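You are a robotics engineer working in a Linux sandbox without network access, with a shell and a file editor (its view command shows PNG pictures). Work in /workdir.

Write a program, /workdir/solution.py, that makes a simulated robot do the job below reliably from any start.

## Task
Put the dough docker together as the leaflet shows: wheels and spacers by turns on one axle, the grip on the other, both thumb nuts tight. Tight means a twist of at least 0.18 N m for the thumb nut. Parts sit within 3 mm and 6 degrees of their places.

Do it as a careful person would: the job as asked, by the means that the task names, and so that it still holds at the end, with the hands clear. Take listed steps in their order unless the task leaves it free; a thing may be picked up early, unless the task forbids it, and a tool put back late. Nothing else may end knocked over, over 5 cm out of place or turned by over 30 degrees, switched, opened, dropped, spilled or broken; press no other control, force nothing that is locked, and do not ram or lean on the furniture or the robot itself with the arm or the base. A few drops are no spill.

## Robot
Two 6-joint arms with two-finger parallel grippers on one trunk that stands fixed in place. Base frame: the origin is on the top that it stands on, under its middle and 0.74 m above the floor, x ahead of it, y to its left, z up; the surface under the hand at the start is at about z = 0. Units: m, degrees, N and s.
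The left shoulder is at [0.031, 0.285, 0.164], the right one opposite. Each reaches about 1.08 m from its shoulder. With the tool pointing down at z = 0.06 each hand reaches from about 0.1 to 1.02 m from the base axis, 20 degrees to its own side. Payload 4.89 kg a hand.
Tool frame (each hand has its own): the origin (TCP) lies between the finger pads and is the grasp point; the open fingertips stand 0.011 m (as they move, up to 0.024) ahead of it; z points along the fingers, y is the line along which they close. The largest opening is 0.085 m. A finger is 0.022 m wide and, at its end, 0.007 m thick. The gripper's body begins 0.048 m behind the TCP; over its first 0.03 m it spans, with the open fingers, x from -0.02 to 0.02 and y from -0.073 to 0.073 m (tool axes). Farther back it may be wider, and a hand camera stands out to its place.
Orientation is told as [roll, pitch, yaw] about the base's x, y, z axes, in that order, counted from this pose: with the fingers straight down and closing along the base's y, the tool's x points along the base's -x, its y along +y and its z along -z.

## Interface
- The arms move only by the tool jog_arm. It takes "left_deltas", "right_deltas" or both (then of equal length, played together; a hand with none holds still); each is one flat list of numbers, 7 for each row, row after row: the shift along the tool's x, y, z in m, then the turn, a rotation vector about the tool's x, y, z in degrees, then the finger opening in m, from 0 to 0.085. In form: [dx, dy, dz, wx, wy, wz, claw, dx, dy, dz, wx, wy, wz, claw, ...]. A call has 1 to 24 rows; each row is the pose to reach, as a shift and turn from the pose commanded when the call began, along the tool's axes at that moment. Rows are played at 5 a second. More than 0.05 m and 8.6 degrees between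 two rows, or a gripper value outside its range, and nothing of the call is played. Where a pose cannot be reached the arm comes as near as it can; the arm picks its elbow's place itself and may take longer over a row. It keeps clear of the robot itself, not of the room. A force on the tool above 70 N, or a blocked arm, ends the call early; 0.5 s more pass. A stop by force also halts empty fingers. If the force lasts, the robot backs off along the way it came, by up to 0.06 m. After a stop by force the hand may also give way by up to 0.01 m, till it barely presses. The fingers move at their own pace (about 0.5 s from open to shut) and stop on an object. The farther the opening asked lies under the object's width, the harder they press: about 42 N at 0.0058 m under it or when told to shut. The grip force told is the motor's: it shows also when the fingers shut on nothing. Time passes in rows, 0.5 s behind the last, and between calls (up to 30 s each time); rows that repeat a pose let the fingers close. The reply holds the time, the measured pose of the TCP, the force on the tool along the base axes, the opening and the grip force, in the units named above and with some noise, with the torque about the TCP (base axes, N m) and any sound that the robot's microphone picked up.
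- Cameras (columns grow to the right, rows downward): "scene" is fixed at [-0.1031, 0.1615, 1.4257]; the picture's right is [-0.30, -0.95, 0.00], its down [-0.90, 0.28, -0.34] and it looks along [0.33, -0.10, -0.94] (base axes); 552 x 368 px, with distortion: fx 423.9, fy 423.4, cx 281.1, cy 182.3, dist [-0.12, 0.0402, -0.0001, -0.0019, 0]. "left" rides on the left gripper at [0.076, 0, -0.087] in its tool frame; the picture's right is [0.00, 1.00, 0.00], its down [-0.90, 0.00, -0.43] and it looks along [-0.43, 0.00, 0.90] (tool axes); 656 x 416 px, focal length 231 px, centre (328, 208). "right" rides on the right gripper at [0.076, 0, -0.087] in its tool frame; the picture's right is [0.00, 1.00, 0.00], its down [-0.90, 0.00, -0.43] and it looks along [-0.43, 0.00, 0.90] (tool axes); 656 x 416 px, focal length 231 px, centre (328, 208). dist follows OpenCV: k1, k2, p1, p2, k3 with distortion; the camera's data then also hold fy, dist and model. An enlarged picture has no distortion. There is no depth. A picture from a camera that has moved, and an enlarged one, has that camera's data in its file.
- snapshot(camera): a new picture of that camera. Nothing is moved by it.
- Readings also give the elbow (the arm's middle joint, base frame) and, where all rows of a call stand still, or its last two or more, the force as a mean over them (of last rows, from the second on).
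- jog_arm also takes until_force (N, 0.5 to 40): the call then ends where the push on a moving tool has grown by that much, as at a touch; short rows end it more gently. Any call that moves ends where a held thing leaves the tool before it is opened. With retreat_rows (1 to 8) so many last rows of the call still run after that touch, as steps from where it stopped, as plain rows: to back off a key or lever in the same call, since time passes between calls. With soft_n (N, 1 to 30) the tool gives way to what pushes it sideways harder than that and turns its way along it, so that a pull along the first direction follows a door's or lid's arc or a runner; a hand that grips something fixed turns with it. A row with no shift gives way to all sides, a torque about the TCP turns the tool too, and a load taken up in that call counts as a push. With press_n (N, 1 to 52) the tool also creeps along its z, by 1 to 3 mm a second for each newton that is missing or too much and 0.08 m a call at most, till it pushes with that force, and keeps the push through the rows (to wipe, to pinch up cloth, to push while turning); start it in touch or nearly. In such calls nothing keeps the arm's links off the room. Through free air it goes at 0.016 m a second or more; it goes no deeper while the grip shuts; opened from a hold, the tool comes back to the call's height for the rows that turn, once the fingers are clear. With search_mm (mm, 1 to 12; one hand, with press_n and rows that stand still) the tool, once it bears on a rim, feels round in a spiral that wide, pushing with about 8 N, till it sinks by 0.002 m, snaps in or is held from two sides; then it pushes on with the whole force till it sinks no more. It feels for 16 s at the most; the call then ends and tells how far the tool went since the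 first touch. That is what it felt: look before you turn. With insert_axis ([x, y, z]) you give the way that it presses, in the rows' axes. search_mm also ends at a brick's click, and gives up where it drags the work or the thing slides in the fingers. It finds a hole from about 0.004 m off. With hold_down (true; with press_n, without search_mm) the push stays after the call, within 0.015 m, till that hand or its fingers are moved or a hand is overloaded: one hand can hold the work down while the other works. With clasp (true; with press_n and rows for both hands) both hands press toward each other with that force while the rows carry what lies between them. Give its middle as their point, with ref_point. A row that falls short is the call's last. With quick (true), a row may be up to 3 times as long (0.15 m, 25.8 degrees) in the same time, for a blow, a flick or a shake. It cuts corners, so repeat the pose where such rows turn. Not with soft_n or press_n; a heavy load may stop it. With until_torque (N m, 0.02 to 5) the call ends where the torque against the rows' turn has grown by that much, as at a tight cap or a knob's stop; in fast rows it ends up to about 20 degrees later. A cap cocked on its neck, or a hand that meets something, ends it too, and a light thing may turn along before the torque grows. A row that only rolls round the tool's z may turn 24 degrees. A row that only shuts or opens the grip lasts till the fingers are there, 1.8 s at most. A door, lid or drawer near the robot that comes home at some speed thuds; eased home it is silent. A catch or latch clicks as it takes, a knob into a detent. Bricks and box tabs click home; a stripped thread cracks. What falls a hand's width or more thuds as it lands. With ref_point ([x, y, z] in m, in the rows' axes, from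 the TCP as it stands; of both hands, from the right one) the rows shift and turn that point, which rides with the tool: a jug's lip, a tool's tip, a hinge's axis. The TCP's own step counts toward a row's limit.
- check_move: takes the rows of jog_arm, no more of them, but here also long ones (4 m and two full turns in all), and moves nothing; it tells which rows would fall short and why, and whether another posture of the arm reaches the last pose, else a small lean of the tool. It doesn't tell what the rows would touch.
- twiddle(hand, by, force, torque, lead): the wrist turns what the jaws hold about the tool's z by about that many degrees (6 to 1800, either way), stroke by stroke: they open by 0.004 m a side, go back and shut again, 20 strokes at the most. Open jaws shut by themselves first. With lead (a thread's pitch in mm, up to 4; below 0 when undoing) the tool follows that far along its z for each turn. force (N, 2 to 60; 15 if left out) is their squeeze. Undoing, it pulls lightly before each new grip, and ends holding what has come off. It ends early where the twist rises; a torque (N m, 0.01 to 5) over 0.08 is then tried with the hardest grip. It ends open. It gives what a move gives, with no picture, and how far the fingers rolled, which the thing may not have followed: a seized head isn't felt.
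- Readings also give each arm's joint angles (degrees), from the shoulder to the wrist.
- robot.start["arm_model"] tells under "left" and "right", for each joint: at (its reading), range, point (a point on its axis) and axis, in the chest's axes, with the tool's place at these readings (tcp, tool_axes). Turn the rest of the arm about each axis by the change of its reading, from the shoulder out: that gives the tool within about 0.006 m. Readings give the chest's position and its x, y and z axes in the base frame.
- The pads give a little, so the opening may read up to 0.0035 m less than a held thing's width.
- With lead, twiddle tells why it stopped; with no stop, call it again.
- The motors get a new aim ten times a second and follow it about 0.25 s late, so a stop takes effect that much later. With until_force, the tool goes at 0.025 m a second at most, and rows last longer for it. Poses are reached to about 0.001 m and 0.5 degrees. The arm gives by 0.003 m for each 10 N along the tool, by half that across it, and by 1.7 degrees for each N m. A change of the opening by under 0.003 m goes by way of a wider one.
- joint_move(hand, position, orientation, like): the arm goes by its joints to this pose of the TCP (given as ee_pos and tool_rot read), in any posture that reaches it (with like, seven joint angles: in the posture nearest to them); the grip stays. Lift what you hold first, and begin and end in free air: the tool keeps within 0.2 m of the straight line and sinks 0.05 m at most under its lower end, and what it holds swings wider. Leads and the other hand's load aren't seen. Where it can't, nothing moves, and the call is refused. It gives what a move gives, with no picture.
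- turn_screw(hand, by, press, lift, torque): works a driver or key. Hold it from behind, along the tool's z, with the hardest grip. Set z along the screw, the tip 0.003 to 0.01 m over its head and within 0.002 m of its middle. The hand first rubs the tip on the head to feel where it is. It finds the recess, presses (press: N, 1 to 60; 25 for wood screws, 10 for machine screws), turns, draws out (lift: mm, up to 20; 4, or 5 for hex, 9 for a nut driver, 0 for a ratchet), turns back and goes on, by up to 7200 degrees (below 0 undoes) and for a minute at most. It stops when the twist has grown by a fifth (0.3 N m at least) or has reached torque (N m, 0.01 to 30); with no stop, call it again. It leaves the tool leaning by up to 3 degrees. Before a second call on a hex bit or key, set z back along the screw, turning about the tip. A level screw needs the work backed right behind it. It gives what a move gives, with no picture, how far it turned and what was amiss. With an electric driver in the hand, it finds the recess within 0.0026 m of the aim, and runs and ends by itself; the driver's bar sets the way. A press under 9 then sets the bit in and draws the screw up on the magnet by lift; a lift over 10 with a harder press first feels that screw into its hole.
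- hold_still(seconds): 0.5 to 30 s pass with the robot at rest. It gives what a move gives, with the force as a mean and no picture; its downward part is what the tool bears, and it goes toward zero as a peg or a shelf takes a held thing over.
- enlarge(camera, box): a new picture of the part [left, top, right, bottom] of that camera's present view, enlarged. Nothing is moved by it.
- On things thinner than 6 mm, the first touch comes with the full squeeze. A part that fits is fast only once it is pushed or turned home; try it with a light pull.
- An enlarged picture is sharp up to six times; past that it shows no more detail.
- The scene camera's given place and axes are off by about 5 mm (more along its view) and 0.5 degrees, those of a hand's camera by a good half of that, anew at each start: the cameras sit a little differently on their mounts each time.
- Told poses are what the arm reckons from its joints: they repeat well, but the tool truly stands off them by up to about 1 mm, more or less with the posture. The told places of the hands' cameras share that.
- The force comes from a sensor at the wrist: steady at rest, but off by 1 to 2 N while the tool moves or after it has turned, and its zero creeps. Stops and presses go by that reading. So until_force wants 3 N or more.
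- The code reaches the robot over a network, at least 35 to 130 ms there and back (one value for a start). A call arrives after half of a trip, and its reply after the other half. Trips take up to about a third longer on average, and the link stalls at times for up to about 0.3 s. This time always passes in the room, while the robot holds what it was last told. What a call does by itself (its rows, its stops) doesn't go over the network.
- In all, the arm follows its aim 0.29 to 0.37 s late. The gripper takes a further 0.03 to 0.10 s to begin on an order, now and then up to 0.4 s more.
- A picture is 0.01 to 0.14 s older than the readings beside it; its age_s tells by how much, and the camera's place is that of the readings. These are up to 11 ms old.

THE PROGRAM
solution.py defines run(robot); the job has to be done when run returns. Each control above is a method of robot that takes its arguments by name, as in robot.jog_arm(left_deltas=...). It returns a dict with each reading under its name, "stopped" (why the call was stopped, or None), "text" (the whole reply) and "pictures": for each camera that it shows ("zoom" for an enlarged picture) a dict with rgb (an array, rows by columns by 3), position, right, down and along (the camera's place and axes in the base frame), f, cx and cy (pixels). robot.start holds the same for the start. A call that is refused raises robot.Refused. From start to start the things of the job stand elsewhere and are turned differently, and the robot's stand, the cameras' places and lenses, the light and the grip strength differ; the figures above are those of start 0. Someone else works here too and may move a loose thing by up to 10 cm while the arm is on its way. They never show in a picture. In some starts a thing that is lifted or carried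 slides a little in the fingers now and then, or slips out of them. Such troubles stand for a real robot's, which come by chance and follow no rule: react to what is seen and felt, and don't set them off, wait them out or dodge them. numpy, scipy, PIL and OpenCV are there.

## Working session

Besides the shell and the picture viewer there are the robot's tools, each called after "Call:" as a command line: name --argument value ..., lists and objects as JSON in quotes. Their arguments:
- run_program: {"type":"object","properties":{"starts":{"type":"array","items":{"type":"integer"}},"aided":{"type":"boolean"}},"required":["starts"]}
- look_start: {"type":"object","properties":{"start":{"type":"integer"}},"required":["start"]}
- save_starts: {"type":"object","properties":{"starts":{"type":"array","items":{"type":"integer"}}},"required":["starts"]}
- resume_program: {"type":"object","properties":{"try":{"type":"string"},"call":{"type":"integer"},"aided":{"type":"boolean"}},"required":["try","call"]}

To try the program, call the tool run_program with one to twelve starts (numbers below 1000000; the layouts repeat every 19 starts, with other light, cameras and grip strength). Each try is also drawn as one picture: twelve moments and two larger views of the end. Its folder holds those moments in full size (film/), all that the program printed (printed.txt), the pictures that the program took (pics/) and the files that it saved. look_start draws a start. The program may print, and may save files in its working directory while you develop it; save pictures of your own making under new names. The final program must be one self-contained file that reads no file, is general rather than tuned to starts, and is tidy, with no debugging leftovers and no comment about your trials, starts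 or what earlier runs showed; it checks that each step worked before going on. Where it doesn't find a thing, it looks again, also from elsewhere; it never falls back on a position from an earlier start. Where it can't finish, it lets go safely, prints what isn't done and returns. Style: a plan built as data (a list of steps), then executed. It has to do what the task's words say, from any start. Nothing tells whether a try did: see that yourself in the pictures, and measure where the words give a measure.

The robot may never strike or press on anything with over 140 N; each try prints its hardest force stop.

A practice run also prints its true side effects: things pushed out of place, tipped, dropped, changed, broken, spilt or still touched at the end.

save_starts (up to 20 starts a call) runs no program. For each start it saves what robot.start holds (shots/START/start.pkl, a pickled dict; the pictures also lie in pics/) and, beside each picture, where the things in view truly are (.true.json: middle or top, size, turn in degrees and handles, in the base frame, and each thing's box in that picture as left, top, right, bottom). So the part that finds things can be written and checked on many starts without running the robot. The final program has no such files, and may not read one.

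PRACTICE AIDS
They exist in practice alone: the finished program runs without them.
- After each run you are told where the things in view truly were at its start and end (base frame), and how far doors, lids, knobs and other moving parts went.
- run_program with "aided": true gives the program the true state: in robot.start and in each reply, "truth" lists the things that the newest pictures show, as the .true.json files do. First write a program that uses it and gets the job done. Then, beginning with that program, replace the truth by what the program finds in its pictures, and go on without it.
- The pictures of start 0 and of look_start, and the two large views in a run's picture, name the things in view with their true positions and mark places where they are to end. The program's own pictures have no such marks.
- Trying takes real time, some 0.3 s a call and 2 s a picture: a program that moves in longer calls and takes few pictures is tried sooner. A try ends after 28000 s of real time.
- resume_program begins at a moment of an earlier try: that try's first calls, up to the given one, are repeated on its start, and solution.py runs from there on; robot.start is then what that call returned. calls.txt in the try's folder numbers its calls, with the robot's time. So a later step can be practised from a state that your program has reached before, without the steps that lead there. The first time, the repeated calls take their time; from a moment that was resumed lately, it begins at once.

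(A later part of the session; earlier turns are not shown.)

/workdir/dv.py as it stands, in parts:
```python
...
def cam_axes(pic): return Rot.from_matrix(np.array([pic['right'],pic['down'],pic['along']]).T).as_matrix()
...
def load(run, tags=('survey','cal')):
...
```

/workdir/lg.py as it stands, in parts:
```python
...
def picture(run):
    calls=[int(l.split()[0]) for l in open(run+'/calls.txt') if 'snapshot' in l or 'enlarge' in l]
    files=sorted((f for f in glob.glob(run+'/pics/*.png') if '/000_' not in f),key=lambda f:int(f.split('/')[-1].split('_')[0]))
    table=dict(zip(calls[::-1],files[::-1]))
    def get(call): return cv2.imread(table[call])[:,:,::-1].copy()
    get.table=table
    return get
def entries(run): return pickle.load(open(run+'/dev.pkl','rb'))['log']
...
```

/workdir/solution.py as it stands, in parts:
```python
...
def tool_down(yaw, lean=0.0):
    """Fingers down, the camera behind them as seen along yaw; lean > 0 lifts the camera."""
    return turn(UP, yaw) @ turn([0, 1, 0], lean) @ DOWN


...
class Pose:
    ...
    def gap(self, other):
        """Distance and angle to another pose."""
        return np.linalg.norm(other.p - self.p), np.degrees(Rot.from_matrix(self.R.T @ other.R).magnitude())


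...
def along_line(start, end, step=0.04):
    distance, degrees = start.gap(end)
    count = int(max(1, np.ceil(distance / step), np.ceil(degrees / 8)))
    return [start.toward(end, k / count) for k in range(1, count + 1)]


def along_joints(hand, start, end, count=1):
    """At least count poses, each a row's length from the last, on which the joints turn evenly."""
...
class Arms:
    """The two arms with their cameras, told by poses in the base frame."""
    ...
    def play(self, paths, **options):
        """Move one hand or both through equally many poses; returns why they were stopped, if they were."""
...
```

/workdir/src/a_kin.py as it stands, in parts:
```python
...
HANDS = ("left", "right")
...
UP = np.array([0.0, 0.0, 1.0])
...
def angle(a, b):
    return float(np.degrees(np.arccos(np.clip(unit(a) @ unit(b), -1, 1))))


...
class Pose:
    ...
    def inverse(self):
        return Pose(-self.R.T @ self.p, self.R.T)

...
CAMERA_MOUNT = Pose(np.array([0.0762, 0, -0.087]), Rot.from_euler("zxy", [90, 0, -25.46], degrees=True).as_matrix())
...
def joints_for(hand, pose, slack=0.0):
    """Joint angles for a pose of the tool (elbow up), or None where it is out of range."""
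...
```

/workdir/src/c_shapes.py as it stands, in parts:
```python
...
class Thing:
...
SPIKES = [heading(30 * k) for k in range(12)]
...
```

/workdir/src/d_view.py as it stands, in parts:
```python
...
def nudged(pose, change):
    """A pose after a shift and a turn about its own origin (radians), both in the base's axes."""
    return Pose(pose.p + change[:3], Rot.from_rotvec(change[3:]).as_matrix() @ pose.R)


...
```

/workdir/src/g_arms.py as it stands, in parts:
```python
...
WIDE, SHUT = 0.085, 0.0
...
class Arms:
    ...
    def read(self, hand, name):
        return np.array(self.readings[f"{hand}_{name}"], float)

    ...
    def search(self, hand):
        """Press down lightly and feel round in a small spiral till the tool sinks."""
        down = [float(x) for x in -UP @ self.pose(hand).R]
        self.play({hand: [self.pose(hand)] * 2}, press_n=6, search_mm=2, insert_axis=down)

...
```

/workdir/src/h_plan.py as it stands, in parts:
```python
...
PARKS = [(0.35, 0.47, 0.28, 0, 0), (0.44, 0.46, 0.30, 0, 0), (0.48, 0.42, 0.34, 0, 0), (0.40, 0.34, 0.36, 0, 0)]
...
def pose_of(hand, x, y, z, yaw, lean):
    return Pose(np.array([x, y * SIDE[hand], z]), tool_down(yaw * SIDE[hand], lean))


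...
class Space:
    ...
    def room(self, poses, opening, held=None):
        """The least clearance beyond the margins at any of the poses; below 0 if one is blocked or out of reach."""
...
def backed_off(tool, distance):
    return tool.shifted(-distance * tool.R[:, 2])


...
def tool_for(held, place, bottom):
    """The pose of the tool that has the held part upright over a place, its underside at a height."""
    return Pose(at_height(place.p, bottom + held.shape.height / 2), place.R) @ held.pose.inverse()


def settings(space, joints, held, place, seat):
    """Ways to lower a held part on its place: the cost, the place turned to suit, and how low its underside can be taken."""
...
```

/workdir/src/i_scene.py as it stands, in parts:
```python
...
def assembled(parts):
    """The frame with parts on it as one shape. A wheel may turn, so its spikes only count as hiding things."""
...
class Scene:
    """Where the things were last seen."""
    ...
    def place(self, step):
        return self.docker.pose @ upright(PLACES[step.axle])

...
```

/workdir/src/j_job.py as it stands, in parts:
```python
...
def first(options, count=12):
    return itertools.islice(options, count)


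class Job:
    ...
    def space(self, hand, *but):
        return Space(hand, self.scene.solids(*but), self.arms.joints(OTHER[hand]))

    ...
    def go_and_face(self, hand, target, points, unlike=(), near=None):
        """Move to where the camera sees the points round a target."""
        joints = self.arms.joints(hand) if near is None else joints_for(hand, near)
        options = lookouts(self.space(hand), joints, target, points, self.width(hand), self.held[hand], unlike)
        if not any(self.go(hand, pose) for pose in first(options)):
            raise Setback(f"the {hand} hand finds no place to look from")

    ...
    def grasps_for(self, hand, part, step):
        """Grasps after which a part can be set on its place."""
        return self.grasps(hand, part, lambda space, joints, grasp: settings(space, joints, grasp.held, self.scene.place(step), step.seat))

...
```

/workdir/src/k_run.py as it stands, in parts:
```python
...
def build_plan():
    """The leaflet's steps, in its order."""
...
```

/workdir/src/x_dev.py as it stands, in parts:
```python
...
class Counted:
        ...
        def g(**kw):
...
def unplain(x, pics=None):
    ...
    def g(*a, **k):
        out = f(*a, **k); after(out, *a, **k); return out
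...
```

```bash
cd /workdir && cat >> lg.py <<'EOF'
class FakeArms:
    def __init__(s,poses): s.p=dict(poses); s.claw={h:WIDE for h in HANDS}; s.moves=[]
    def joints(s,h): return joints_for(h,s.p[h],10)
    def pose(s,h): return s.p[h]
    def reaches(s,h,poses): return True
    def follow(s,h,path): s.p[h]=path[-1]; s.moves.append((h,path))
def job_at(run,k,poses={}):
    st=pickle.load(open(run+'/dev.pkl','rb'))['states'][k]; job=Job.__new__(Job); job.plan=plan=build_plan(); s=job.scene=Scene([])
    s.furniture,s.boards,s.loose,s.fitted=(unplain(st[k]) for k in ('furniture','boards','loose','fitted'))
    s.fitted={plan[k]:v for k,v in s.fitted.items()}; s.docker=Thing(assembled(s.fitted.values()),unplain(st['docker']))
    job.arms=FakeArms({h:poses.get(h) or pose_of(h,*PARKS[0]) for h in HANDS}); job.held=dict.fromkeys(HANDS); job.failed=job.tried=[]
    return job
def tool_at(run,call):
    pic=json.load(open(picture(run).table[call][:-3]+'json')); return Pose(np.array(pic['position']),cam_axes(pic))@CAMERA_MOUNT.inverse()
EOF
cat > t15.py <<'EOF'
from lg import *
run='runs/019_start95'; T=tool_at(run,654); print(T.p,T.R,joints_for('right',T),joints_for('right',T,10))
for start in (T,backed_off(T,.017)):
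    job=job_at(run,10,dict(right=start)); part=job.scene.loose[0]; top=part.pose.p+.01*UP
    job.go_and_face('right',top,top+part.shape.size*np.array(SPIKES))
    for h,path in job.arms.moves:
        for p in path: print(p.p*1000,p.R[:,2],joints_for(h,p,10))
    print()
EOF
python3 t15.py; sed -n 60,147p src/a_kin.py
```

```text
[ 0.24 -0.05  0.07] [[ 0.   -1.   -0.  ]
 [-0.71 -0.    0.71]
 [-0.71  0.   -0.71]] [ 18.42   3.49 159.4  180.19  47.87 -64.97] [ 18.42   3.49 159.4  180.19  47.87 -64.97]
[244.87 -65.28  90.89] [-0.    0.7  -0.71] [ 13.99  -7.92 159.6  164.91  46.85 -70.88]
[241.66 -82.52 107.3 ] [-0.    0.71 -0.71] [  9.56 -19.34 159.8  149.64  45.83 -76.8 ]
[241.66 -82.52 107.3 ] [-0.    0.71 -0.71] [  9.56 -19.34 159.8  149.64  45.83 -76.8 ]
[258.14 -81.53 108.35] [-0.04  0.62 -0.78] [ 13.57 -16.27 153.56 145.17  52.14 -77.59]
[274.2  -78.73 111.39] [-0.07  0.53 -0.85] [ 17.58 -13.19 147.32 140.69  58.45 -78.39]
[289.76 -73.98 116.57] [-0.08  0.43 -0.9 ] [ 21.59 -10.11 141.08 136.21  64.76 -79.18]
[304.68 -67.11 124.04] [-0.08  0.32 -0.94] [ 25.6   -7.04 134.84 131.73  71.07 -79.98]
[318.79 -57.96 133.87] [-0.07  0.21 -0.97] [ 29.61  -3.96 128.59 127.26  77.38 -80.78]
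[331.86 -46.36 146.13] [-0.04  0.1  -0.99] [ 33.62  -0.88 122.35 122.78  83.69 -81.57]
[343.58 -32.15 160.83] [ 0.  0. -1.] [ 37.63   2.19 116.11 118.3   90.   -82.37]

[245.38 -77.43 102.41] [-0.    0.7  -0.71] [ 10.89 -15.46 159.49 154.38  46.24 -75.07]
[241.71 -94.52 119.34] [-0.    0.71 -0.71] [  6.2  -26.95 158.98 137.95  45.39 -81.46]
[241.71 -94.52 119.34] [-0.    0.71 -0.71] [  6.2  -26.95 158.98 137.95  45.39 -81.46]
[257.63 -94.3  124.07] [-0.05  0.62 -0.78] [ 10.6  -22.45 152.5  135.12  51.76 -79.54]
[274.74 -91.45 129.02] [-0.08  0.53 -0.85] [ 15.   -17.96 146.02 132.29  58.14 -77.61]
[292.67 -85.54 134.32] [-0.09  0.42 -0.9 ] [ 19.41 -13.46 139.54 129.46  64.51 -75.69]
[310.96 -76.17 140.08] [-0.09  0.32 -0.94] [ 23.81  -8.97 133.06 126.63  70.88 -73.76]
[329.03 -63.04 146.38] [-0.08  0.21 -0.97] [ 28.21  -4.48 126.58 123.8   77.25 -71.84]
[346.25 -45.88 153.28] [-0.05  0.1  -0.99] [ 32.61   0.02 120.1  120.97  83.63 -69.91]
[361.91 -24.56 160.83] [ 0.  0. -1.] [ 37.01   4.51 113.62 118.14  90.   -67.99]


def tool_down(yaw, lean=0.0):
    """Fingers down, the camera behind them as seen along yaw; lean > 0 lifts the camera."""
    return turn(UP, yaw) @ turn([0, 1, 0], lean) @ DOWN


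@dataclass
class Pose:
    p: np.ndarray
    R: np.ndarray

    def __matmul__(self, other):
        return Pose(self.p + self.R @ other.p, self.R @ other.R)

    def inverse(self):
        return Pose(-self.R.T @ self.p, self.R.T)

    def out(self, points):
        return self.p + np.asarray(points) @ self.R.T

    def into(self, points):
        return (np.asarray(points) - self.p) @ self.R

    def shifted(self, by):
        return Pose(self.p + by, self.R)

    def toward(self, other, share):
        spin = Rot.from_matrix(self.R.T @ other.R).as_rotvec()
        return Pose(self.p + share * (other.p - self.p), self.R @ Rot.from_rotvec(share * spin).as_matrix())

    def gap(self, other):
        """Distance and angle to another pose."""
        return np.linalg.norm(other.p - self.p), np.degrees(Rot.from_matrix(self.R.T @ other.R).magnitude())


# ---------------------------------------------------------------- the arms

ARM_BASE = {hand: np.array([0.06, 0.42 * SIDE[hand], 0.164]) for hand in HANDS}
UPPER_ARM, FOREARM, WRIST_SIDE, WRIST_LINK, WRIST_TO_TCP = 0.425, 0.392, 0.134, 0.1, 0.242
JOINT_LOW = np.array([-165, -90, 12, -60, 20, -168])
JOINT_HIGH = np.array([165, 105, 161, 268, 160, 168])
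CAMERA_MOUNT = Pose(np.array([0.0762, 0, -0.087]), Rot.from_euler("zxy", [90, 0, -25.46], degrees=True).as_matrix())


def arm_plane(hand, base_angle):
    """The directions ahead and inward of an arm at this angle of its first joint."""
    return heading(-SIDE[hand] * base_angle), heading(-SIDE[hand] * (base_angle + 90))


def arm_points(hand, q):
    """Elbow, wrist joints and the tool's pose for six joint angles."""
    ahead, inward = arm_plane(hand, q[0])
    slope = np.radians([q[1], q[1] + q[2], q[1] + q[2] + 90 - q[3]])
    upper, fore, link = np.outer(np.sin(slope), ahead) + np.outer(np.cos(slope), UP)
    elbow = ARM_BASE[hand] + UPPER_ARM * upper
    wrist = elbow + FOREARM * fore
    centre = wrist + WRIST_SIDE * inward + WRIST_LINK * link
    bend, roll = np.radians(q[4]), np.radians(q[5])
    z = np.cos(bend) * inward + np.sin(bend) * SIDE[hand] * np.cross(link, inward)
    x = -np.cos(roll) * link + np.sin(roll) * SIDE[hand] * np.cross(z, link)
    return elbow, wrist, centre, Pose(centre + WRIST_TO_TCP * z, np.column_stack([x, np.cross(z, x), z]))


def forward(hand, q):
    return arm_points(hand, q)[3]


def joints_for(hand, pose, slack=0.0):
    """Joint angles for a pose of the tool (elbow up), or None where it is out of range."""
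    x, z = pose.R[:, 0], pose.R[:, 2]
    centre = pose.p - WRIST_TO_TCP * z - ARM_BASE[hand]
    radius = np.hypot(*centre[:2])
    if radius < WRIST_SIDE + 0.015:
        return None
    base_angle = wrap(-SIDE[hand] * bearing(centre) - np.degrees(np.arcsin(WRIST_SIDE / radius)))
    ahead, inward = arm_plane(hand, base_angle)
    link = SIDE[hand] * unit(np.cross(inward, z))
    wrist = centre - WRIST_LINK * link
    u, v = wrist @ ahead, wrist[2]
    cosine = (u * u + v * v - UPPER_ARM ** 2 - FOREARM ** 2) / (2 * UPPER_ARM * FOREARM)
    if abs(cosine) > 1:
        return None
    elbow = np.arccos(cosine)
    shoulder = np.arctan2(u, v) - np.arctan2(FOREARM * np.sin(elbow), UPPER_ARM + FOREARM * np.cos(elbow))
    pitch = shoulder + elbow + np.arctan2(link[2], link @ ahead)
    roll = np.arctan2(SIDE[hand] * x @ np.cross(z, link), -x @ link)
    q = np.r_[base_angle, np.degrees([shoulder, elbow, pitch, np.arccos(z @ inward), roll])]
    return q if np.all(q >= JOINT_LOW - slack) and np.all(q <= JOINT_HIGH + slack) else None
```

```bash
cd /workdir && cat src/[a-w]_*.py > solution.py && cat >> solution.py <<'EOF'

def run(robot):
    np.set_printoptions(suppress=True, precision=1)
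    arms = Arms(robot); h = 'right'
    def show(tag, goal):
        r = arms.readings; print(tag, r['clock'], 'miss', np.round(np.multiply(arms.pose(h).gap(goal), (1000, 1)), 1), r['right_joint angles'], r['stopped'], [l for l in r['text'].split('\n') if not l.startswith(('left', 'right_', 'chest', 'clock', 'right joints'))][:4])
    def go(goal, tag, line=False):
        path = along_line(arms.pose(h), goal, 0.015) if line else along_joints(h, arms.pose(h), goal)
        print('check', arms.reaches(h, [*path[3::4], path[-1]]), len(path)); arms.play({h: path + path[-1:]}); show(tag, goal)
    R = np.array([[0, -1, 0], [-.7071, 0, .7071], [-.7071, 0, -.7071]]); R = Rot.from_matrix(R).as_matrix()
    hold = Pose(np.array([.2413, -.0287, .0514]), R); arms.claw[h] = 0.044
    go(Pose(np.array([.33, -.08, .2]), tool_down(-90)), 'above')
    go(Pose(np.array([.2417, -.0945, .14]), R), 'behind')
    go(backed_off(hold, .045), 'approach'); go(hold, 'hold', True)
    go(backed_off(hold, .045), 'back', True)
    go(backed_off(hold, .095), 'back more')
    go(Pose(np.array([.3619, -.0246, .1608]), tool_down(-105)), 'out')
EOF
```

```text
(no output)
```

Call:
run_program --starts '[111]' --aided true

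```text
start 111: the program ran to its end; ended at 22 s after 17 calls; force stops 0; side effects: none; picture: runs/021_start111/film.png
truly, at the start (base frame, m): docker frame middle [0.377, 0.113, 0.063], turned 1.0 degrees; spiked wheel middle [0.244, 0.392, 0.02], turned -75.0 degrees; spacer middle [0.231, -0.011, 0.019], turned -176.0 degrees; spiked wheel middle [0.205, 0.223, 0.008], turned 73.0 degrees; spacer middle [0.254, -0.057, 0.019], turned -97.0 degrees; spiked wheel middle [0.342, 0.392, 0.02], turned -50.0 degrees; spacer middle [0.226, -0.149, 0.019], turned 92.0 degrees; spiked wheel middle [0.35, 0.268, 0.02], turned -75.0 degrees; wooden grip middle [0.433, -0.243, 0.014], turned -2.0 degrees; side plate middle [0.424, -0.065, 0.027], turned -97.0 degrees; thumb nut middle [0.313, 0.032, 0.02], turned -153.0 degrees; thumb nut middle [0.366, -0.061, 0.02], turned -105.0 degrees; dough docker leaflet middle [0.606, 0.122, 0.133], turned -89.0 degrees; drying board middle [0.338, -0.069, 0.019], turned -97.0 degrees; drying board middle [0.338, 0.34, 0.006], turned -72.0 degrees; rack foot middle [0.645, 0.55, 0.013], turned -90.0 degrees
truly, at the end (base frame, m): docker frame middle [0.377, 0.113, 0.063], turned 1.0 degrees; spiked wheel middle [0.244, 0.392, 0.02], turned -75.0 degrees; spacer middle [0.231, -0.011, 0.019], turned -176.0 degrees; spiked wheel middle [0.205, 0.223, 0.008], turned 73.0 degrees; spacer middle [0.254, -0.057, 0.019], turned -97.0 degrees; spiked wheel middle [0.342, 0.392, 0.02], turned -50.0 degrees; spacer middle [0.226, -0.149, 0.019], turned 92.0 degrees; spiked wheel middle [0.35, 0.268, 0.02], turned -75.0 degrees; wooden grip middle [0.433, -0.243, 0.014], turned -2.0 degrees; side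 plate middle [0.424, -0.065, 0.027], turned -97.0 degrees; thumb nut middle [0.313, 0.032, 0.02], turned -153.0 degrees; thumb nut middle [0.366, -0.061, 0.02], turned -105.0 degrees; drying board middle [0.338, -0.069, 0.019], turned -97.0 degrees; dough docker leaflet middle [0.606, 0.122, 0.133], turned -89.0 degrees; drying board middle [0.338, 0.34, 0.006], turned -72.0 degrees; rack foot middle [0.645, 0.55, 0.013], turned -90.0 degrees
check True 12
above 4.4 miss [0.4 0.3] [33.7, -6.9, 0.0, 118.4, 111.4, 90.2, 123.7] None []
check True 25
behind 11.0 miss [1.1 0.4] [6.1, -31.4, 0.0, 156.8, 131.6, 45.0, -81.2] None []
check False 2
approach 12.2 miss [20.7  0.4] [12.5, -13.0, 0.0, 159.3, 158.2, 46.5, -73.1] None ["right hand out of reach, approached as far as the arm can: row 2 (row 2: the arm would meet the robot's body; short by 0.021 m and 0.0 degrees)"]
check False 5
hold 13.1 miss [60.4  0.4] [13.3, -10.9, 0.0, 159.5, 161.3, 46.6, -72.1] None ["right hand out of reach, approached as far as the arm can: row 1 (row 1: the arm would meet the robot's body; short by 0.008 m and 0.0 degrees)"]
check False 2
back 14.1 miss [16.1  0.4] [13.2, -10.9, 0.0, 159.5, 161.3, 46.6, -72.1] None ["right hand out of reach, approached as far as the arm can: row 1 (row 1: the arm would meet the robot's body; short by 0.008 m and 0.0 degrees)"]
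check False 1
back more 15.0 miss [35.3  0.4] [13.2, -10.9, 0.0, 159.5, 161.3, 46.6, -72.1] None ["right hand out of reach, approached as far as the arm can: row 1 (row 1: the arm would meet the robot's body; short by 0.035 m and 0.0 degrees)"]
check False 27
out 22.1 miss [1.1 0.4] [36.9, 4.5, 0.0, 113.6, 118.2, 89.9, 142.3] None []
```

```bash
cd /workdir && python3 - <<'EOF'
import re
for s in (95,96,97,100,101,102,104,106,111):
    L=open(f'runs/019_start{s}/log.txt').read().split('\n'); cur=[]; pre=None; fr=[]
    grip=[re.search(r'grip ([\d.]+)',l).group(1) for l in L if 'took' in l][-1]
    for l in L:
        m=re.search(r'roll (-?\d+) .*T \[(.*?)\] open ([\d.]+)',l)
        if m:
            z=float(m.group(2).split()[-1]); t=re.search(r"\('th', \[.*?\], (-?[\d.]+)\)",l); d=re.search(r"\('do', \[.*?\], (-?[\d.]+)\)",l)
            if float(m.group(3))>35: pre=z; cur=[]; fr=[]
            elif m.group(1)=='3': cur.append(int(z-pre)); fr.append((float(t.group(1)) if t else 0,float(d.group(1)) if d else 0))
        if 'WRUNG' in l and max(cur)>10: print(s,'grip',grip,l.split(']')[1],cur,'nut',fr[0][0]-fr[-1][0],'frame',fr[0][1]-fr[-1][1])
EOF
```

```text
95 grip 31.8  WRUNG True 0.31 [21, 31] nut 3.0 frame 0.0
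95 grip 31.8  WRUNG False 0.38 [13, 12, 14, 12, 16, 15, 16, 20, 22, 25, 21, 24, 28, 28, 26, 31, 32, 34, 38] nut 53.0 frame 2.0
95 grip 31.8  WRUNG True 0.34 [27, 34] nut 1.0 frame 0.0
96 grip 37.6  WRUNG True 0.35 [17, 23, 26, 30, 32, 35] nut 15.0 frame 0.0
96 grip 37.6  WRUNG True 0.31 [23, 24, 31] nut 6.0 frame 0.0
97 grip 44.5  WRUNG True 0.33 [25, 28, 21, 33] nut 8.0 frame 0.0
97 grip 44.5  WRUNG True 0.40 [15, 17, 16, 18, 21, 19, 22, 21, 26, 24, 27, 31, 31, 34, 31, 37, 40, 41, 40] nut 52.0 frame 3.0
100 grip 21.6  WRUNG True 0.23 [17, 15, 22, 21, 25, 26, 30, 30, 33, 37, 29, 31, 28, 24, 23, 20, 18, 15, 23] nut 25.0 frame 1.0
100 grip 21.6  WRUNG False 0.32 [12, 12, 14, 15, 15, 15, 18, 17, 18, 21, 21, 22, 21, 26, 24, 27, 32, 34, 32] nut 49.0 frame 2.0
100 grip 21.6  WRUNG True 0.20 [27, 25, 25, 21, 20, 17, 14, 19, 26, 30, 37, 32, 30, 27, 25, 21, 17, 10, 20] nut 4.0 frame 0.0
101 grip 39.7  WRUNG True 0.46 [13, 15, 15, 16, 18, 16, 22, 20, 20, 26, 24, 30, 32, 35, 33, 33, 43, 39, 46] nut 52.0 frame 2.0
101 grip 39.7  WRUNG True 0.42 [13, 17, 14, 17, 18, 18, 20, 21, 24, 24, 25, 29, 30, 31, 32, 33, 38, 42, 42] nut 53.0 frame 0.0
102 grip 19.7  WRUNG True 0.12 [19, 22, 24, 28, 21, 18, 16, 11, 10, 8, 5, 2, 13, 19, 19, 19, 19, 16, 12] nut 11.0 frame 2.0
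102 grip 19.7  WRUNG True 0.20 [18, 21, 21, 23, 29, 22, 20, 19, 17, 15, 13, 7, 17, 25, 31, 26, 24, 20, 20] nut 10.0 frame 0.0
104 grip 27.8  WRUNG True 0.34 [18, 22, 26, 31, 31, 34] nut 13.0 frame 1.0
106 grip 20.9  WRUNG True 0.24 [19, 18, 23, 26, 28, 31, 25, 27, 23, 18, 18, 12, 12, 9, 22, 27, 27, 25, 24] nut 14.0 frame 1.0
106 grip 20.9  WRUNG True 0.21 [23, 23, 30, 29, 28, 19, 26, 20, 19, 18, 13, 12, 9, 17, 23, 28, 26, 26, 21] nut 14.0 frame 4.0
111 grip 25.0  WRUNG True 0.33 [19, 29, 28, 31, 33] nut 9.0 frame 1.0
111 grip 25.0  WRUNG True 0.34 [24, 24, 27, 31, 30, 34] nut 12.0 frame 0.0
```

```bash
cd /workdir && cat > t16.py <<'EOF'
from lg import *
rng=np.random.default_rng(0)
for s,k,c in ((101,5,184),(97,9,352)):
    run=f'runs/019_start{s}'; job=job_at(run,k); step=job.plan[k]; e=[e for e in entries(run) if e['call']==c][0]; seen=unplain(e['thing'])
    part=min(job.scene.loose,key=lambda p:np.linalg.norm(p.pose.p-seen.pose.p)); part.pose=seen.pose
    t=time.time(); g=next(job.grasps_for('right',part,step)); print(time.time()-t,angle(g.held.axis,-UP),g.held.pose.p*1000)
    job.scene.loose.remove(part); sp=job.space('right')
    for n in range(6):
        held=Thing(g.held.shape,nudged(g.held.pose,rng.normal(size=6)*[.0005,.0005,.0005,.006,.006,.006]*(n>0)))
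        o=list(first(settings(sp,job.arms.joints('right'),held,job.scene.place(step),step.seat),24))
        print(len(o),[(round(c,1),round(low*1000),round(1000*sp.room([tool_for(held,pl,low)],held.shape.width+.01),1),joints_for('right',tool_for(held,pl,low)).round()) for c,(pl,low) in o[:2]])
EOF
python3 t16.py
```

```text
0.59619140625 75.0 [-6.    0.   15.78]
1 [(np.float64(6.6), 93, np.float64(0.3), array([ 57.,  58.,  53.,  46., 142., 160.]))]
1 [(np.float64(6.7), 93, np.float64(0.8), array([ 57.,  58.,  53.,  46., 142., 159.]))]
0 []
1 [(np.float64(6.8), 93, np.float64(0.5), array([ 57.,  57.,  54.,  47., 143., 159.]))]
1 [(np.float64(6.5), 93, np.float64(0.6), array([ 57.,  58.,  53.,  46., 142., 159.]))]
0 []
1.4727425575256348 29.999999999999993 [ 1.5 -0.  20.1]
5 [(np.float64(3.4), 114, np.float64(0.3), array([ 62.,  11., 121., 150.,  65., -53.])), (np.float64(3.4), 114, np.float64(0.4), array([ 65.,  10., 124., 159.,  72., -35.]))]
5 [(np.float64(3.4), 114, np.float64(0.6), array([ 65.,  10., 124., 159.,  72., -35.])), (np.float64(3.4), 114, np.float64(0.6), array([ 62.,  11., 121., 150.,  65., -53.]))]
5 [(np.float64(3.4), 114, np.float64(0.8), array([ 65.,  10., 124., 159.,  72., -35.])), (np.float64(3.4), 114, np.float64(0.8), array([ 62.,  11., 121., 150.,  66., -53.]))]
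5 [(np.float64(3.4), 114, np.float64(0.3), array([ 65.,  10., 124., 158.,  72., -35.])), (np.float64(3.4), 114, np.float64(0.2), array([ 62.,  11., 121., 149.,  65., -53.]))]
5 [(np.float64(3.4), 114, np.float64(1.0), array([ 62.,  11., 121., 150.,  65., -52.])), (np.float64(3.4), 114, np.float64(1.0), array([ 65.,  10., 124., 159.,  72., -34.]))]
5 [(np.float64(3.4), 114, np.float64(0.8), array([ 65.,  10., 124., 159.,  72., -34.])), (np.float64(3.4), 114, np.float64(0.7), array([ 62.,  11., 121., 151.,  66., -52.]))]
```

```bash
cd /workdir && python3 - <<'EOF'
import cv2,glob,numpy as np
def fs(s): return sorted(glob.glob(f'runs/019_start{s}/pics/*.png'),key=lambda f:int(f.split('/')[-1].split('_')[0]))
a=[f for f in fs(99) if 'right' in f or 'zoom' in f]; b=[f for f in fs(103) if 'right' in f or 'zoom' in f]
print([f.split('/')[-1] for f in a[-16:]],[f.split('/')[-1] for f in b[-16:]])
za=max(k for k,f in enumerate(a) if 'zoom' in f); zb=max(k for k,f in enumerate(b) if 'zoom' in f)
ims=[]
for f in [a[za],a[za+1],a[za+3],b[zb],b[zb+1],b[zb+4]]:
    im=cv2.resize(cv2.imread(f),(490,310),interpolation=cv2.INTER_AREA); cv2.putText(im,f[9:],(3,14),0,.45,(0,255,255)); ims.append(im)
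cv2.imwrite('tmp/m1.png',np.vstack([np.hstack(ims[:3]),np.hstack(ims[3:])]))
EOF
grep -A6 "SOUND" runs/019_start96/log.txt | cut -c1-170
```

```text
['281_zoom.png', '285_zoom.png', '293_zoom.png', '296_zoom.png', '297_zoom.png', '305_zoom.png', '308_right.png', '309_zoom.png', '312_zoom.png', '316_zoom.png', '351_right.png', '355_right.png', '358_right.png', '361_right.png', '364_right.png', '367_right.png'] ['233_zoom.png', '237_zoom.png', '245_zoom.png', '248_zoom.png', '249_zoom.png', '257_zoom.png', '262_right.png', '263_zoom.png', '266_zoom.png', '270_zoom.png', '303_right.png', '306_right.png', '310_right.png', '313_right.png', '316_right.png', '319_right.png']
[320 525s] SOUND heard thud
[321 525s] docker 1 [216.6  46.9   1. ] yaw 172.4 n 178 m 0.75 err [-0.4 -0.1  0.5] ttilt 0
[323 527s] STOP stopped in row 1 (right hand): the held thing left the tool; the commanded pose is now the measured one
[323 527s] >>> screw on: nut, wheel axle, 114 mm up: the right hand was stopped: stopped in row 1 (right hand): the held thing left the tool; the commanded pose is now th
[363 575s] stock True do(217,46,1) nu(268,-35,8) nu(333,-73,20)
[370 611s] inspect right nut [267.5 -35.5   7.9] tilt 0 yaw -12.1 m 0.98 err [ 0.5 -0.5 -0.1] ttilt 0
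[378 626s] took right lean 0 from vertical 0 opening 26.0 grip 37.7
```

View /workdir/tmp/m1.png

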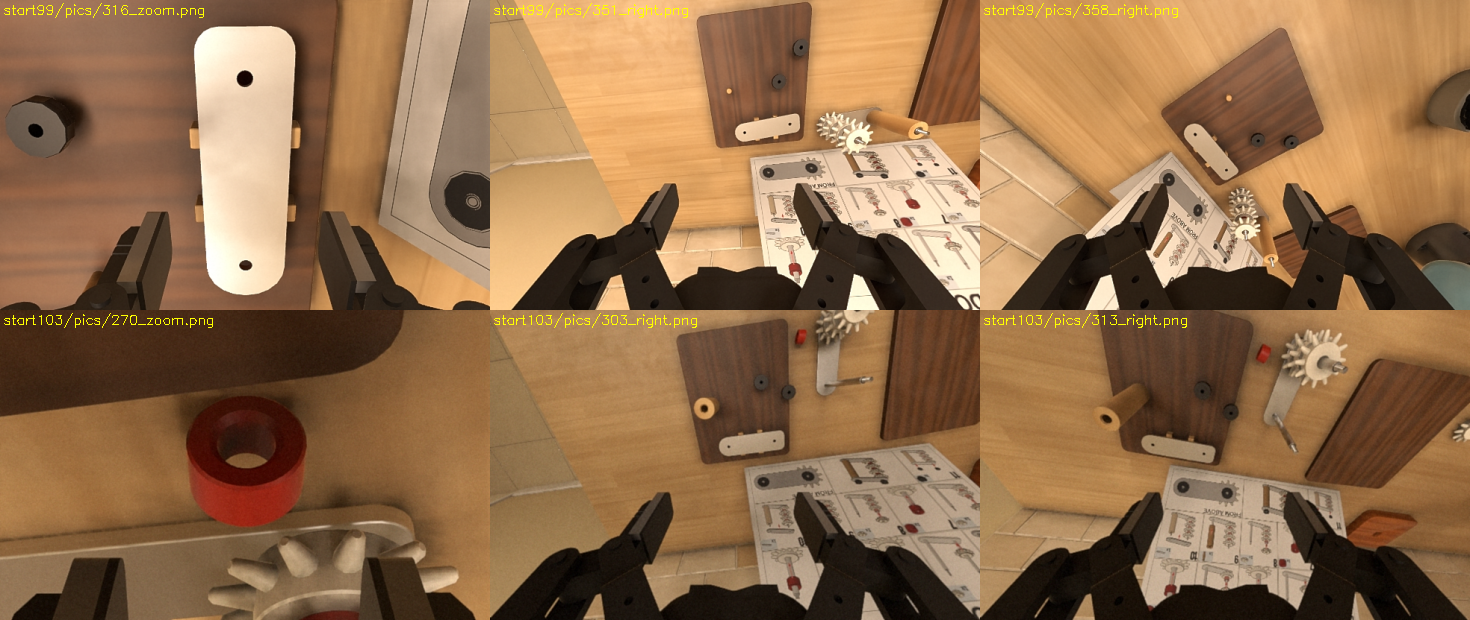

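```bash
cd /workdir && wc -l src/*.py && cat mk.sh && cat ed.py && cat src/a_kin.py src/b_solids.py
```

```text
   147 src/a_kin.py
   151 src/b_solids.py
   160 src/c_shapes.py
   157 src/d_view.py
    53 src/e_calibrate.py
   231 src/f_find.py
   116 src/g_arms.py
   338 src/h_plan.py
   117 src/i_scene.py
   469 src/j_job.py
    44 src/k_run.py
   150 src/x_dev.py
  2133 total
#!/bin/bash
# mk.sh [final] | mk.sh dev [RUNDIR DONE] [STEPS]
cd /workdir
if [ "$1" = final ]; then cat src/[a-w]_*.py > solution.py; else
cat src/[a-x]_*.py > solution.py
if [ -n "$2" ] && [ "$2" != - ]; then python3 - "$2" "$3" >> solution.py <<'P'
import sys,pickle,zlib,base64
st=pickle.load(open(sys.argv[1]+'/dev.pkl','rb'))['states'][int(sys.argv[2])]
print('RESUME =',repr(base64.b64encode(zlib.compress(pickle.dumps(st))).decode())); print('resume at call',st['call'],file=sys.stderr)
P
fi
[ -n "$4" ] && echo "STEPS = $4" >> solution.py
fi
python3 -c "import ast;ast.parse(open('solution.py').read())" && wc -l solution.py
def sub(f,a,b):
    f='/workdir/src/'+f+'.py'; s=open(f).read(); assert s.count(a)==1,(f,a,s.count(a)); open(f,'w').write(s.replace(a,b))
def between(f,a,b,new):
    f='/workdir/src/'+f+'.py'; s=open(f).read(); assert s.count(a)==1,(a,s.count(a)); i=s.index(a); j=s.index(b,i+len(a)) if b else len(s); open(f,'w').write(s[:i]+new+s[j:])
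import copy
import heapq
import itertools
from dataclasses import dataclass, field, replace
from functools import cache, cached_property

import cv2
import numpy as np
from scipy import fft, ndimage
from scipy.optimize import least_squares
from scipy.spatial.distance import cdist
from scipy.spatial.transform import Rotation as Rot

MM = 0.001
HANDS = ("left", "right")
OTHER = {"left": "right", "right": "left"}
SIDE = {"left": 1.0, "right": -1.0}
UP = np.array([0.0, 0.0, 1.0])
DOWN = np.diag([-1.0, 1.0, -1.0])  # the tool's axes with the fingers straight down


class Setback(Exception):
    """A step did not go as planned; it may be tried again."""


# ---------------------------------------------------------------- geometry

def unit(v):
    return v / np.maximum(np.linalg.norm(v, axis=-1, keepdims=True), 1e-12)


def turn(axis, degrees):
    return Rot.from_rotvec(np.asarray(axis) * np.radians(degrees)).as_matrix()


def heading(degrees):
    return np.array([np.cos(np.radians(degrees)), np.sin(np.radians(degrees)), 0.0])


def bearing(v):
    return float(np.degrees(np.arctan2(v[1], v[0])))


def angle(a, b):
    return float(np.degrees(np.arccos(np.clip(unit(a) @ unit(b), -1, 1))))


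def wrap(degrees, period=360.0):
    return (degrees + period / 2) % period - period / 2


def swing(a, b):
    """The smallest rotation that takes direction a to direction b."""
    return turn(unit(np.cross(a, b)), angle(a, b))


def at_height(p, z):
    return np.array([p[0], p[1], z])


def tool_down(yaw, lean=0.0):
    """Fingers down, the camera behind them as seen along yaw; lean > 0 lifts the camera."""
    return turn(UP, yaw) @ turn([0, 1, 0], lean) @ DOWN


@dataclass
class Pose:
    p: np.ndarray
    R: np.ndarray

    def __matmul__(self, other):
        return Pose(self.p + self.R @ other.p, self.R @ other.R)

    def inverse(self):
        return Pose(-self.R.T @ self.p, self.R.T)

    def out(self, points):
        return self.p + np.asarray(points) @ self.R.T

    def into(self, points):
        return (np.asarray(points) - self.p) @ self.R

    def shifted(self, by):
        return Pose(self.p + by, self.R)

    def toward(self, other, share):
        spin = Rot.from_matrix(self.R.T @ other.R).as_rotvec()
        return Pose(self.p + share * (other.p - self.p), self.R @ Rot.from_rotvec(share * spin).as_matrix())

    def gap(self, other):
        """Distance and angle to another pose."""
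        return np.linalg.norm(other.p - self.p), np.degrees(Rot.from_matrix(self.R.T @ other.R).magnitude())


# ---------------------------------------------------------------- the arms

ARM_BASE = {hand: np.array([0.06, 0.42 * SIDE[hand], 0.164]) for hand in HANDS}
UPPER_ARM, FOREARM, WRIST_SIDE, WRIST_LINK, WRIST_TO_TCP = 0.425, 0.392, 0.134, 0.1, 0.242
JOINT_LOW = np.array([-165, -90, 12, -60, 20, -168])
JOINT_HIGH = np.array([165, 105, 161, 268, 160, 168])
CAMERA_MOUNT = Pose(np.array([0.0762, 0, -0.087]), Rot.from_euler("zxy", [90, 0, -25.46], degrees=True).as_matrix())


def arm_plane(hand, base_angle):
    """The directions ahead and inward of an arm at this angle of its first joint."""
    return heading(-SIDE[hand] * base_angle), heading(-SIDE[hand] * (base_angle + 90))


def arm_points(hand, q):
    """Elbow, wrist joints and the tool's pose for six joint angles."""
    ahead, inward = arm_plane(hand, q[0])
    slope = np.radians([q[1], q[1] + q[2], q[1] + q[2] + 90 - q[3]])
    upper, fore, link = np.outer(np.sin(slope), ahead) + np.outer(np.cos(slope), UP)
    elbow = ARM_BASE[hand] + UPPER_ARM * upper
    wrist = elbow + FOREARM * fore
    centre = wrist + WRIST_SIDE * inward + WRIST_LINK * link
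    bend, roll = np.radians(q[4]), np.radians(q[5])
    z = np.cos(bend) * inward + np.sin(bend) * SIDE[hand] * np.cross(link, inward)
    x = -np.cos(roll) * link + np.sin(roll) * SIDE[hand] * np.cross(z, link)
    return elbow, wrist, centre, Pose(centre + WRIST_TO_TCP * z, np.column_stack([x, np.cross(z, x), z]))


def forward(hand, q):
    return arm_points(hand, q)[3]


def joints_for(hand, pose, slack=0.0):
    """Joint angles for a pose of the tool (elbow up), or None where it is out of range."""
    x, z = pose.R[:, 0], pose.R[:, 2]
    centre = pose.p - WRIST_TO_TCP * z - ARM_BASE[hand]
    radius = np.hypot(*centre[:2])
    if radius < WRIST_SIDE + 0.015:
        return None
    base_angle = wrap(-SIDE[hand] * bearing(centre) - np.degrees(np.arcsin(WRIST_SIDE / radius)))
    ahead, inward = arm_plane(hand, base_angle)
    link = SIDE[hand] * unit(np.cross(inward, z))
    wrist = centre - WRIST_LINK * link
    u, v = wrist @ ahead, wrist[2]
    cosine = (u * u + v * v - UPPER_ARM ** 2 - FOREARM ** 2) / (2 * UPPER_ARM * FOREARM)
    if abs(cosine) > 1:
        return None
    elbow = np.arccos(cosine)
    shoulder = np.arctan2(u, v) - np.arctan2(FOREARM * np.sin(elbow), UPPER_ARM + FOREARM * np.cos(elbow))
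    pitch = shoulder + elbow + np.arctan2(link[2], link @ ahead)
    roll = np.arctan2(SIDE[hand] * x @ np.cross(z, link), -x @ link)
    q = np.r_[base_angle, np.degrees([shoulder, elbow, pitch, np.arccos(z @ inward), roll])]
    return q if np.all(q >= JOINT_LOW - slack) and np.all(q <= JOINT_HIGH + slack) else None


# ---------------------------------------------------------------- solids, for clearance and for what hides what

SKIN = 0.0007  # a solid hides nothing that lies less deep in it than this


def slab(start, step, low, high):
    """The stretch of the rays start + t * step, 0 < t < 1, that lies between two bounds."""
    step = np.where(np.abs(step) < 1e-9, 1e-9, step)
    a, b = (low - start) / step, (high - start) / step
    return np.maximum(np.minimum(a, b), 0), np.minimum(np.maximum(a, b), 1)


def outside(excess):
    """Signed distance from the amounts by which a point exceeds a solid's bounds."""
    return np.linalg.norm(np.maximum(excess, 0), axis=-1) + np.minimum(excess.max(axis=-1), 0)


@dataclass
class Box:
    pose: Pose
    low: tuple
    high: tuple

    @cached_property
    def ball(self):
        return self.pose.out(np.add(self.low, self.high) / 2), np.linalg.norm(np.subtract(self.high, self.low)) / 2

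    def distance(self, points):
        local = self.pose.into(points)
        return outside(np.maximum(self.low - local, local - self.high))

    def hides(self, points, eye):
        start = self.pose.into(points)
        enter, leave = slab(start, self.pose.into(eye) - start, np.add(self.low, SKIN), np.subtract(self.high, SKIN))
        return enter.max(axis=-1) < leave.min(axis=-1)


@dataclass
class Cylinder:
    pose: Pose
    radius: float
    low: float
    high: float

    @cached_property
    def ball(self):
        return self.pose.out((self.low + self.high) / 2 * UP), np.hypot(self.radius, (self.high - self.low) / 2)

    def distance(self, points):
        local = self.pose.into(points)
        along = np.maximum(self.low - local[..., 2], local[..., 2] - self.high)
        return outside(np.stack([np.hypot(local[..., 0], local[..., 1]) - self.radius, along], axis=-1))

    def hides(self, points, eye):
        start = self.pose.into(points)
        step = self.pose.into(eye) - start
        enter, leave = slab(start[..., 2], step[..., 2], self.low + SKIN, self.high - SKIN)
        start, step = start[..., :2], step[..., :2]
        nearest = np.clip(-(start * step).sum(-1) / np.maximum((step * step).sum(-1), 1e-12), enter, leave)
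        return (enter < leave) & (np.linalg.norm(start + nearest[..., None] * step, axis=-1) < self.radius - SKIN)


def upright(p, yaw=0.0):
    return Pose(np.array(p, float), turn(UP, yaw))


ORIGIN = upright([0, 0, 0])
TABLE = Box(ORIGIN, (-2, -2, -0.1), (2, 2, 0))
CAMERA_POST = [
    Cylinder(ORIGIN, 0.053, 0, 0.06),
    Box(ORIGIN, (-0.13, -0.028, 0.06), (0.071, 0.028, 0.107)),
    Cylinder(Pose(np.array([-0.005, 0, 0.1]), turn([0, 1, 0], -8)), 0.03, 0, 1.0),
]


def fingertip(opening):
    """How far the fingertips stand ahead of the TCP; they move on an arc."""
    link = 0.057
    return 0.024 - link * (1 - np.sqrt(1 - (opening / 2 / link - 0.1) ** 2))


def finger_boxes(tool, opening):
    """The gripper as its own camera sees it, with a small margin."""
    inner, tip = opening / 2 - 0.0015, fingertip(opening) + 0.0015
    boxes = [Box(tool, (-0.021, -0.075, -0.11), (0.021, 0.075, -0.051))]
    for x, y0, y1, z0, z1 in ((0.0125, inner, inner + 0.01, tip - 0.04, tip),
                              (0.0125, inner + 0.005, inner + 0.018, tip - 0.04, tip - 0.003),
                              (0.02, inner, 0.075, -0.06, tip - 0.036),
                              (0.02, min(inner, 0.008), 0.075, -0.06, -0.03)):
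        boxes += [Box(tool, (-x, y0, z0), (x, y1, z1)), Box(tool, (-x, -y1, z0), (x, -y0, z1))]
    return boxes


@cache
def finger_balls(opening):
    """Balls (x, y, z, radius) in the tool's axes that fill the two finger ends."""
    inner, tip = opening / 2, fingertip(opening)
    rows = [(x, inner + y, tip - z, 0.0035) for x in (-0.0075, 0, 0.0075)
            for y, z in ((0.0035, 0.0035), (0.0105, 0.009), (0.0035, 0.014), (0.011, 0.02), (0.0035, 0.028))]
    rows += [(x, inner + y, tip - 0.001, 0.001) for x in (-0.01, 0.01) for y in (0.001, 0.006)]
    return np.array([(x, s * y, z, r) for x, y, z, r in rows for s in (-1, 1)])


@cache
def hand_balls(opening):
    """Balls in the tool's axes that fill the hand behind the finger ends, with its camera."""
    inner, tip = opening / 2, fingertip(opening)
    pairs = [(0, inner + 0.014, tip - 0.046, 0.016), (0, inner / 2 + 0.037, -0.047, 0.016),
             (0, 0.051, -0.072, 0.019), (0, 0.02, -0.069, 0.022), (0, 0.025, -0.097, 0.022),
             (0.082, 0.008, -0.102, 0.022)]
    singles = [(0, 0, -0.125, 0.04), (-0.038, 0, -0.095, 0.02), (-0.038, 0, -0.115, 0.02), (0.052, 0, -0.118, 0.014),
               (0, 0, -0.165, 0.045), (0, 0, -0.21, 0.045), (0, 0, -0.258, 0.046)]
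    return np.array([(x, s * y, z, r) for x, y, z, r in pairs for s in (-1, 1)] + singles)


def placed(pose, balls):
    return np.column_stack([pose.out(balls[:, :3]), balls[:, 3]])


def arm_balls(hand, q):
    """Balls that fill the arm: its foot with the upper arm, and the links from the elbow to the wrist."""
    elbow, wrist, centre, _ = arm_points(hand, q)
    base, (ahead, inward) = ARM_BASE[hand], arm_plane(hand, q[0])

    def row(a, b, count, radius):
        return np.column_stack([np.linspace(a, b, count), np.full(count, radius)])

    bend, cap = wrist + WRIST_SIDE * inward, base + 0.187 * inward - 0.036 * UP
    near = [row(at_height(base, 0.03), base, 3, 0.07), row(base + 0.07 * inward, base + 0.14 * inward, 2, 0.07),
            row(base + 0.138 * inward, elbow + 0.138 * inward, 9, 0.054),
            row(cap - 0.025 * ahead, cap + 0.025 * ahead, 3, 0.03)]
    far = [row(elbow, elbow + 0.14 * inward, 3, 0.068), row(elbow, wrist, 9, 0.046),
           row(wrist - 0.01 * inward, bend, 4, 0.048), row(bend - 0.15 * (centre - bend), centre, 3, 0.048)]
    return np.vstack(near), np.vstack(far)


def whole_arm(hand, q):
    return np.vstack([*arm_balls(hand, q), placed(forward(hand, q), np.vstack([hand_balls(0.085), finger_balls(0.085)]))])


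def gap_to_solids(balls, solids, most=0.03):
    """The least distance between balls and solids, up to most."""
    centres, radii = (np.array(column) for column in zip(*(solid.ball for solid in solids)))
    near = cdist(centres, balls[:, :3]) - radii[:, None] - balls[:, 3] < most
    return min([most] + [(solids[k].distance(balls[near[k], :3]) - balls[near[k], 3]).min() for k in np.flatnonzero(near.any(axis=1))])


def gap_to_balls(a, b):
    return (cdist(a[:, :3], b[:, :3]) - a[:, None, 3] - b[None, :, 3]).min()
```

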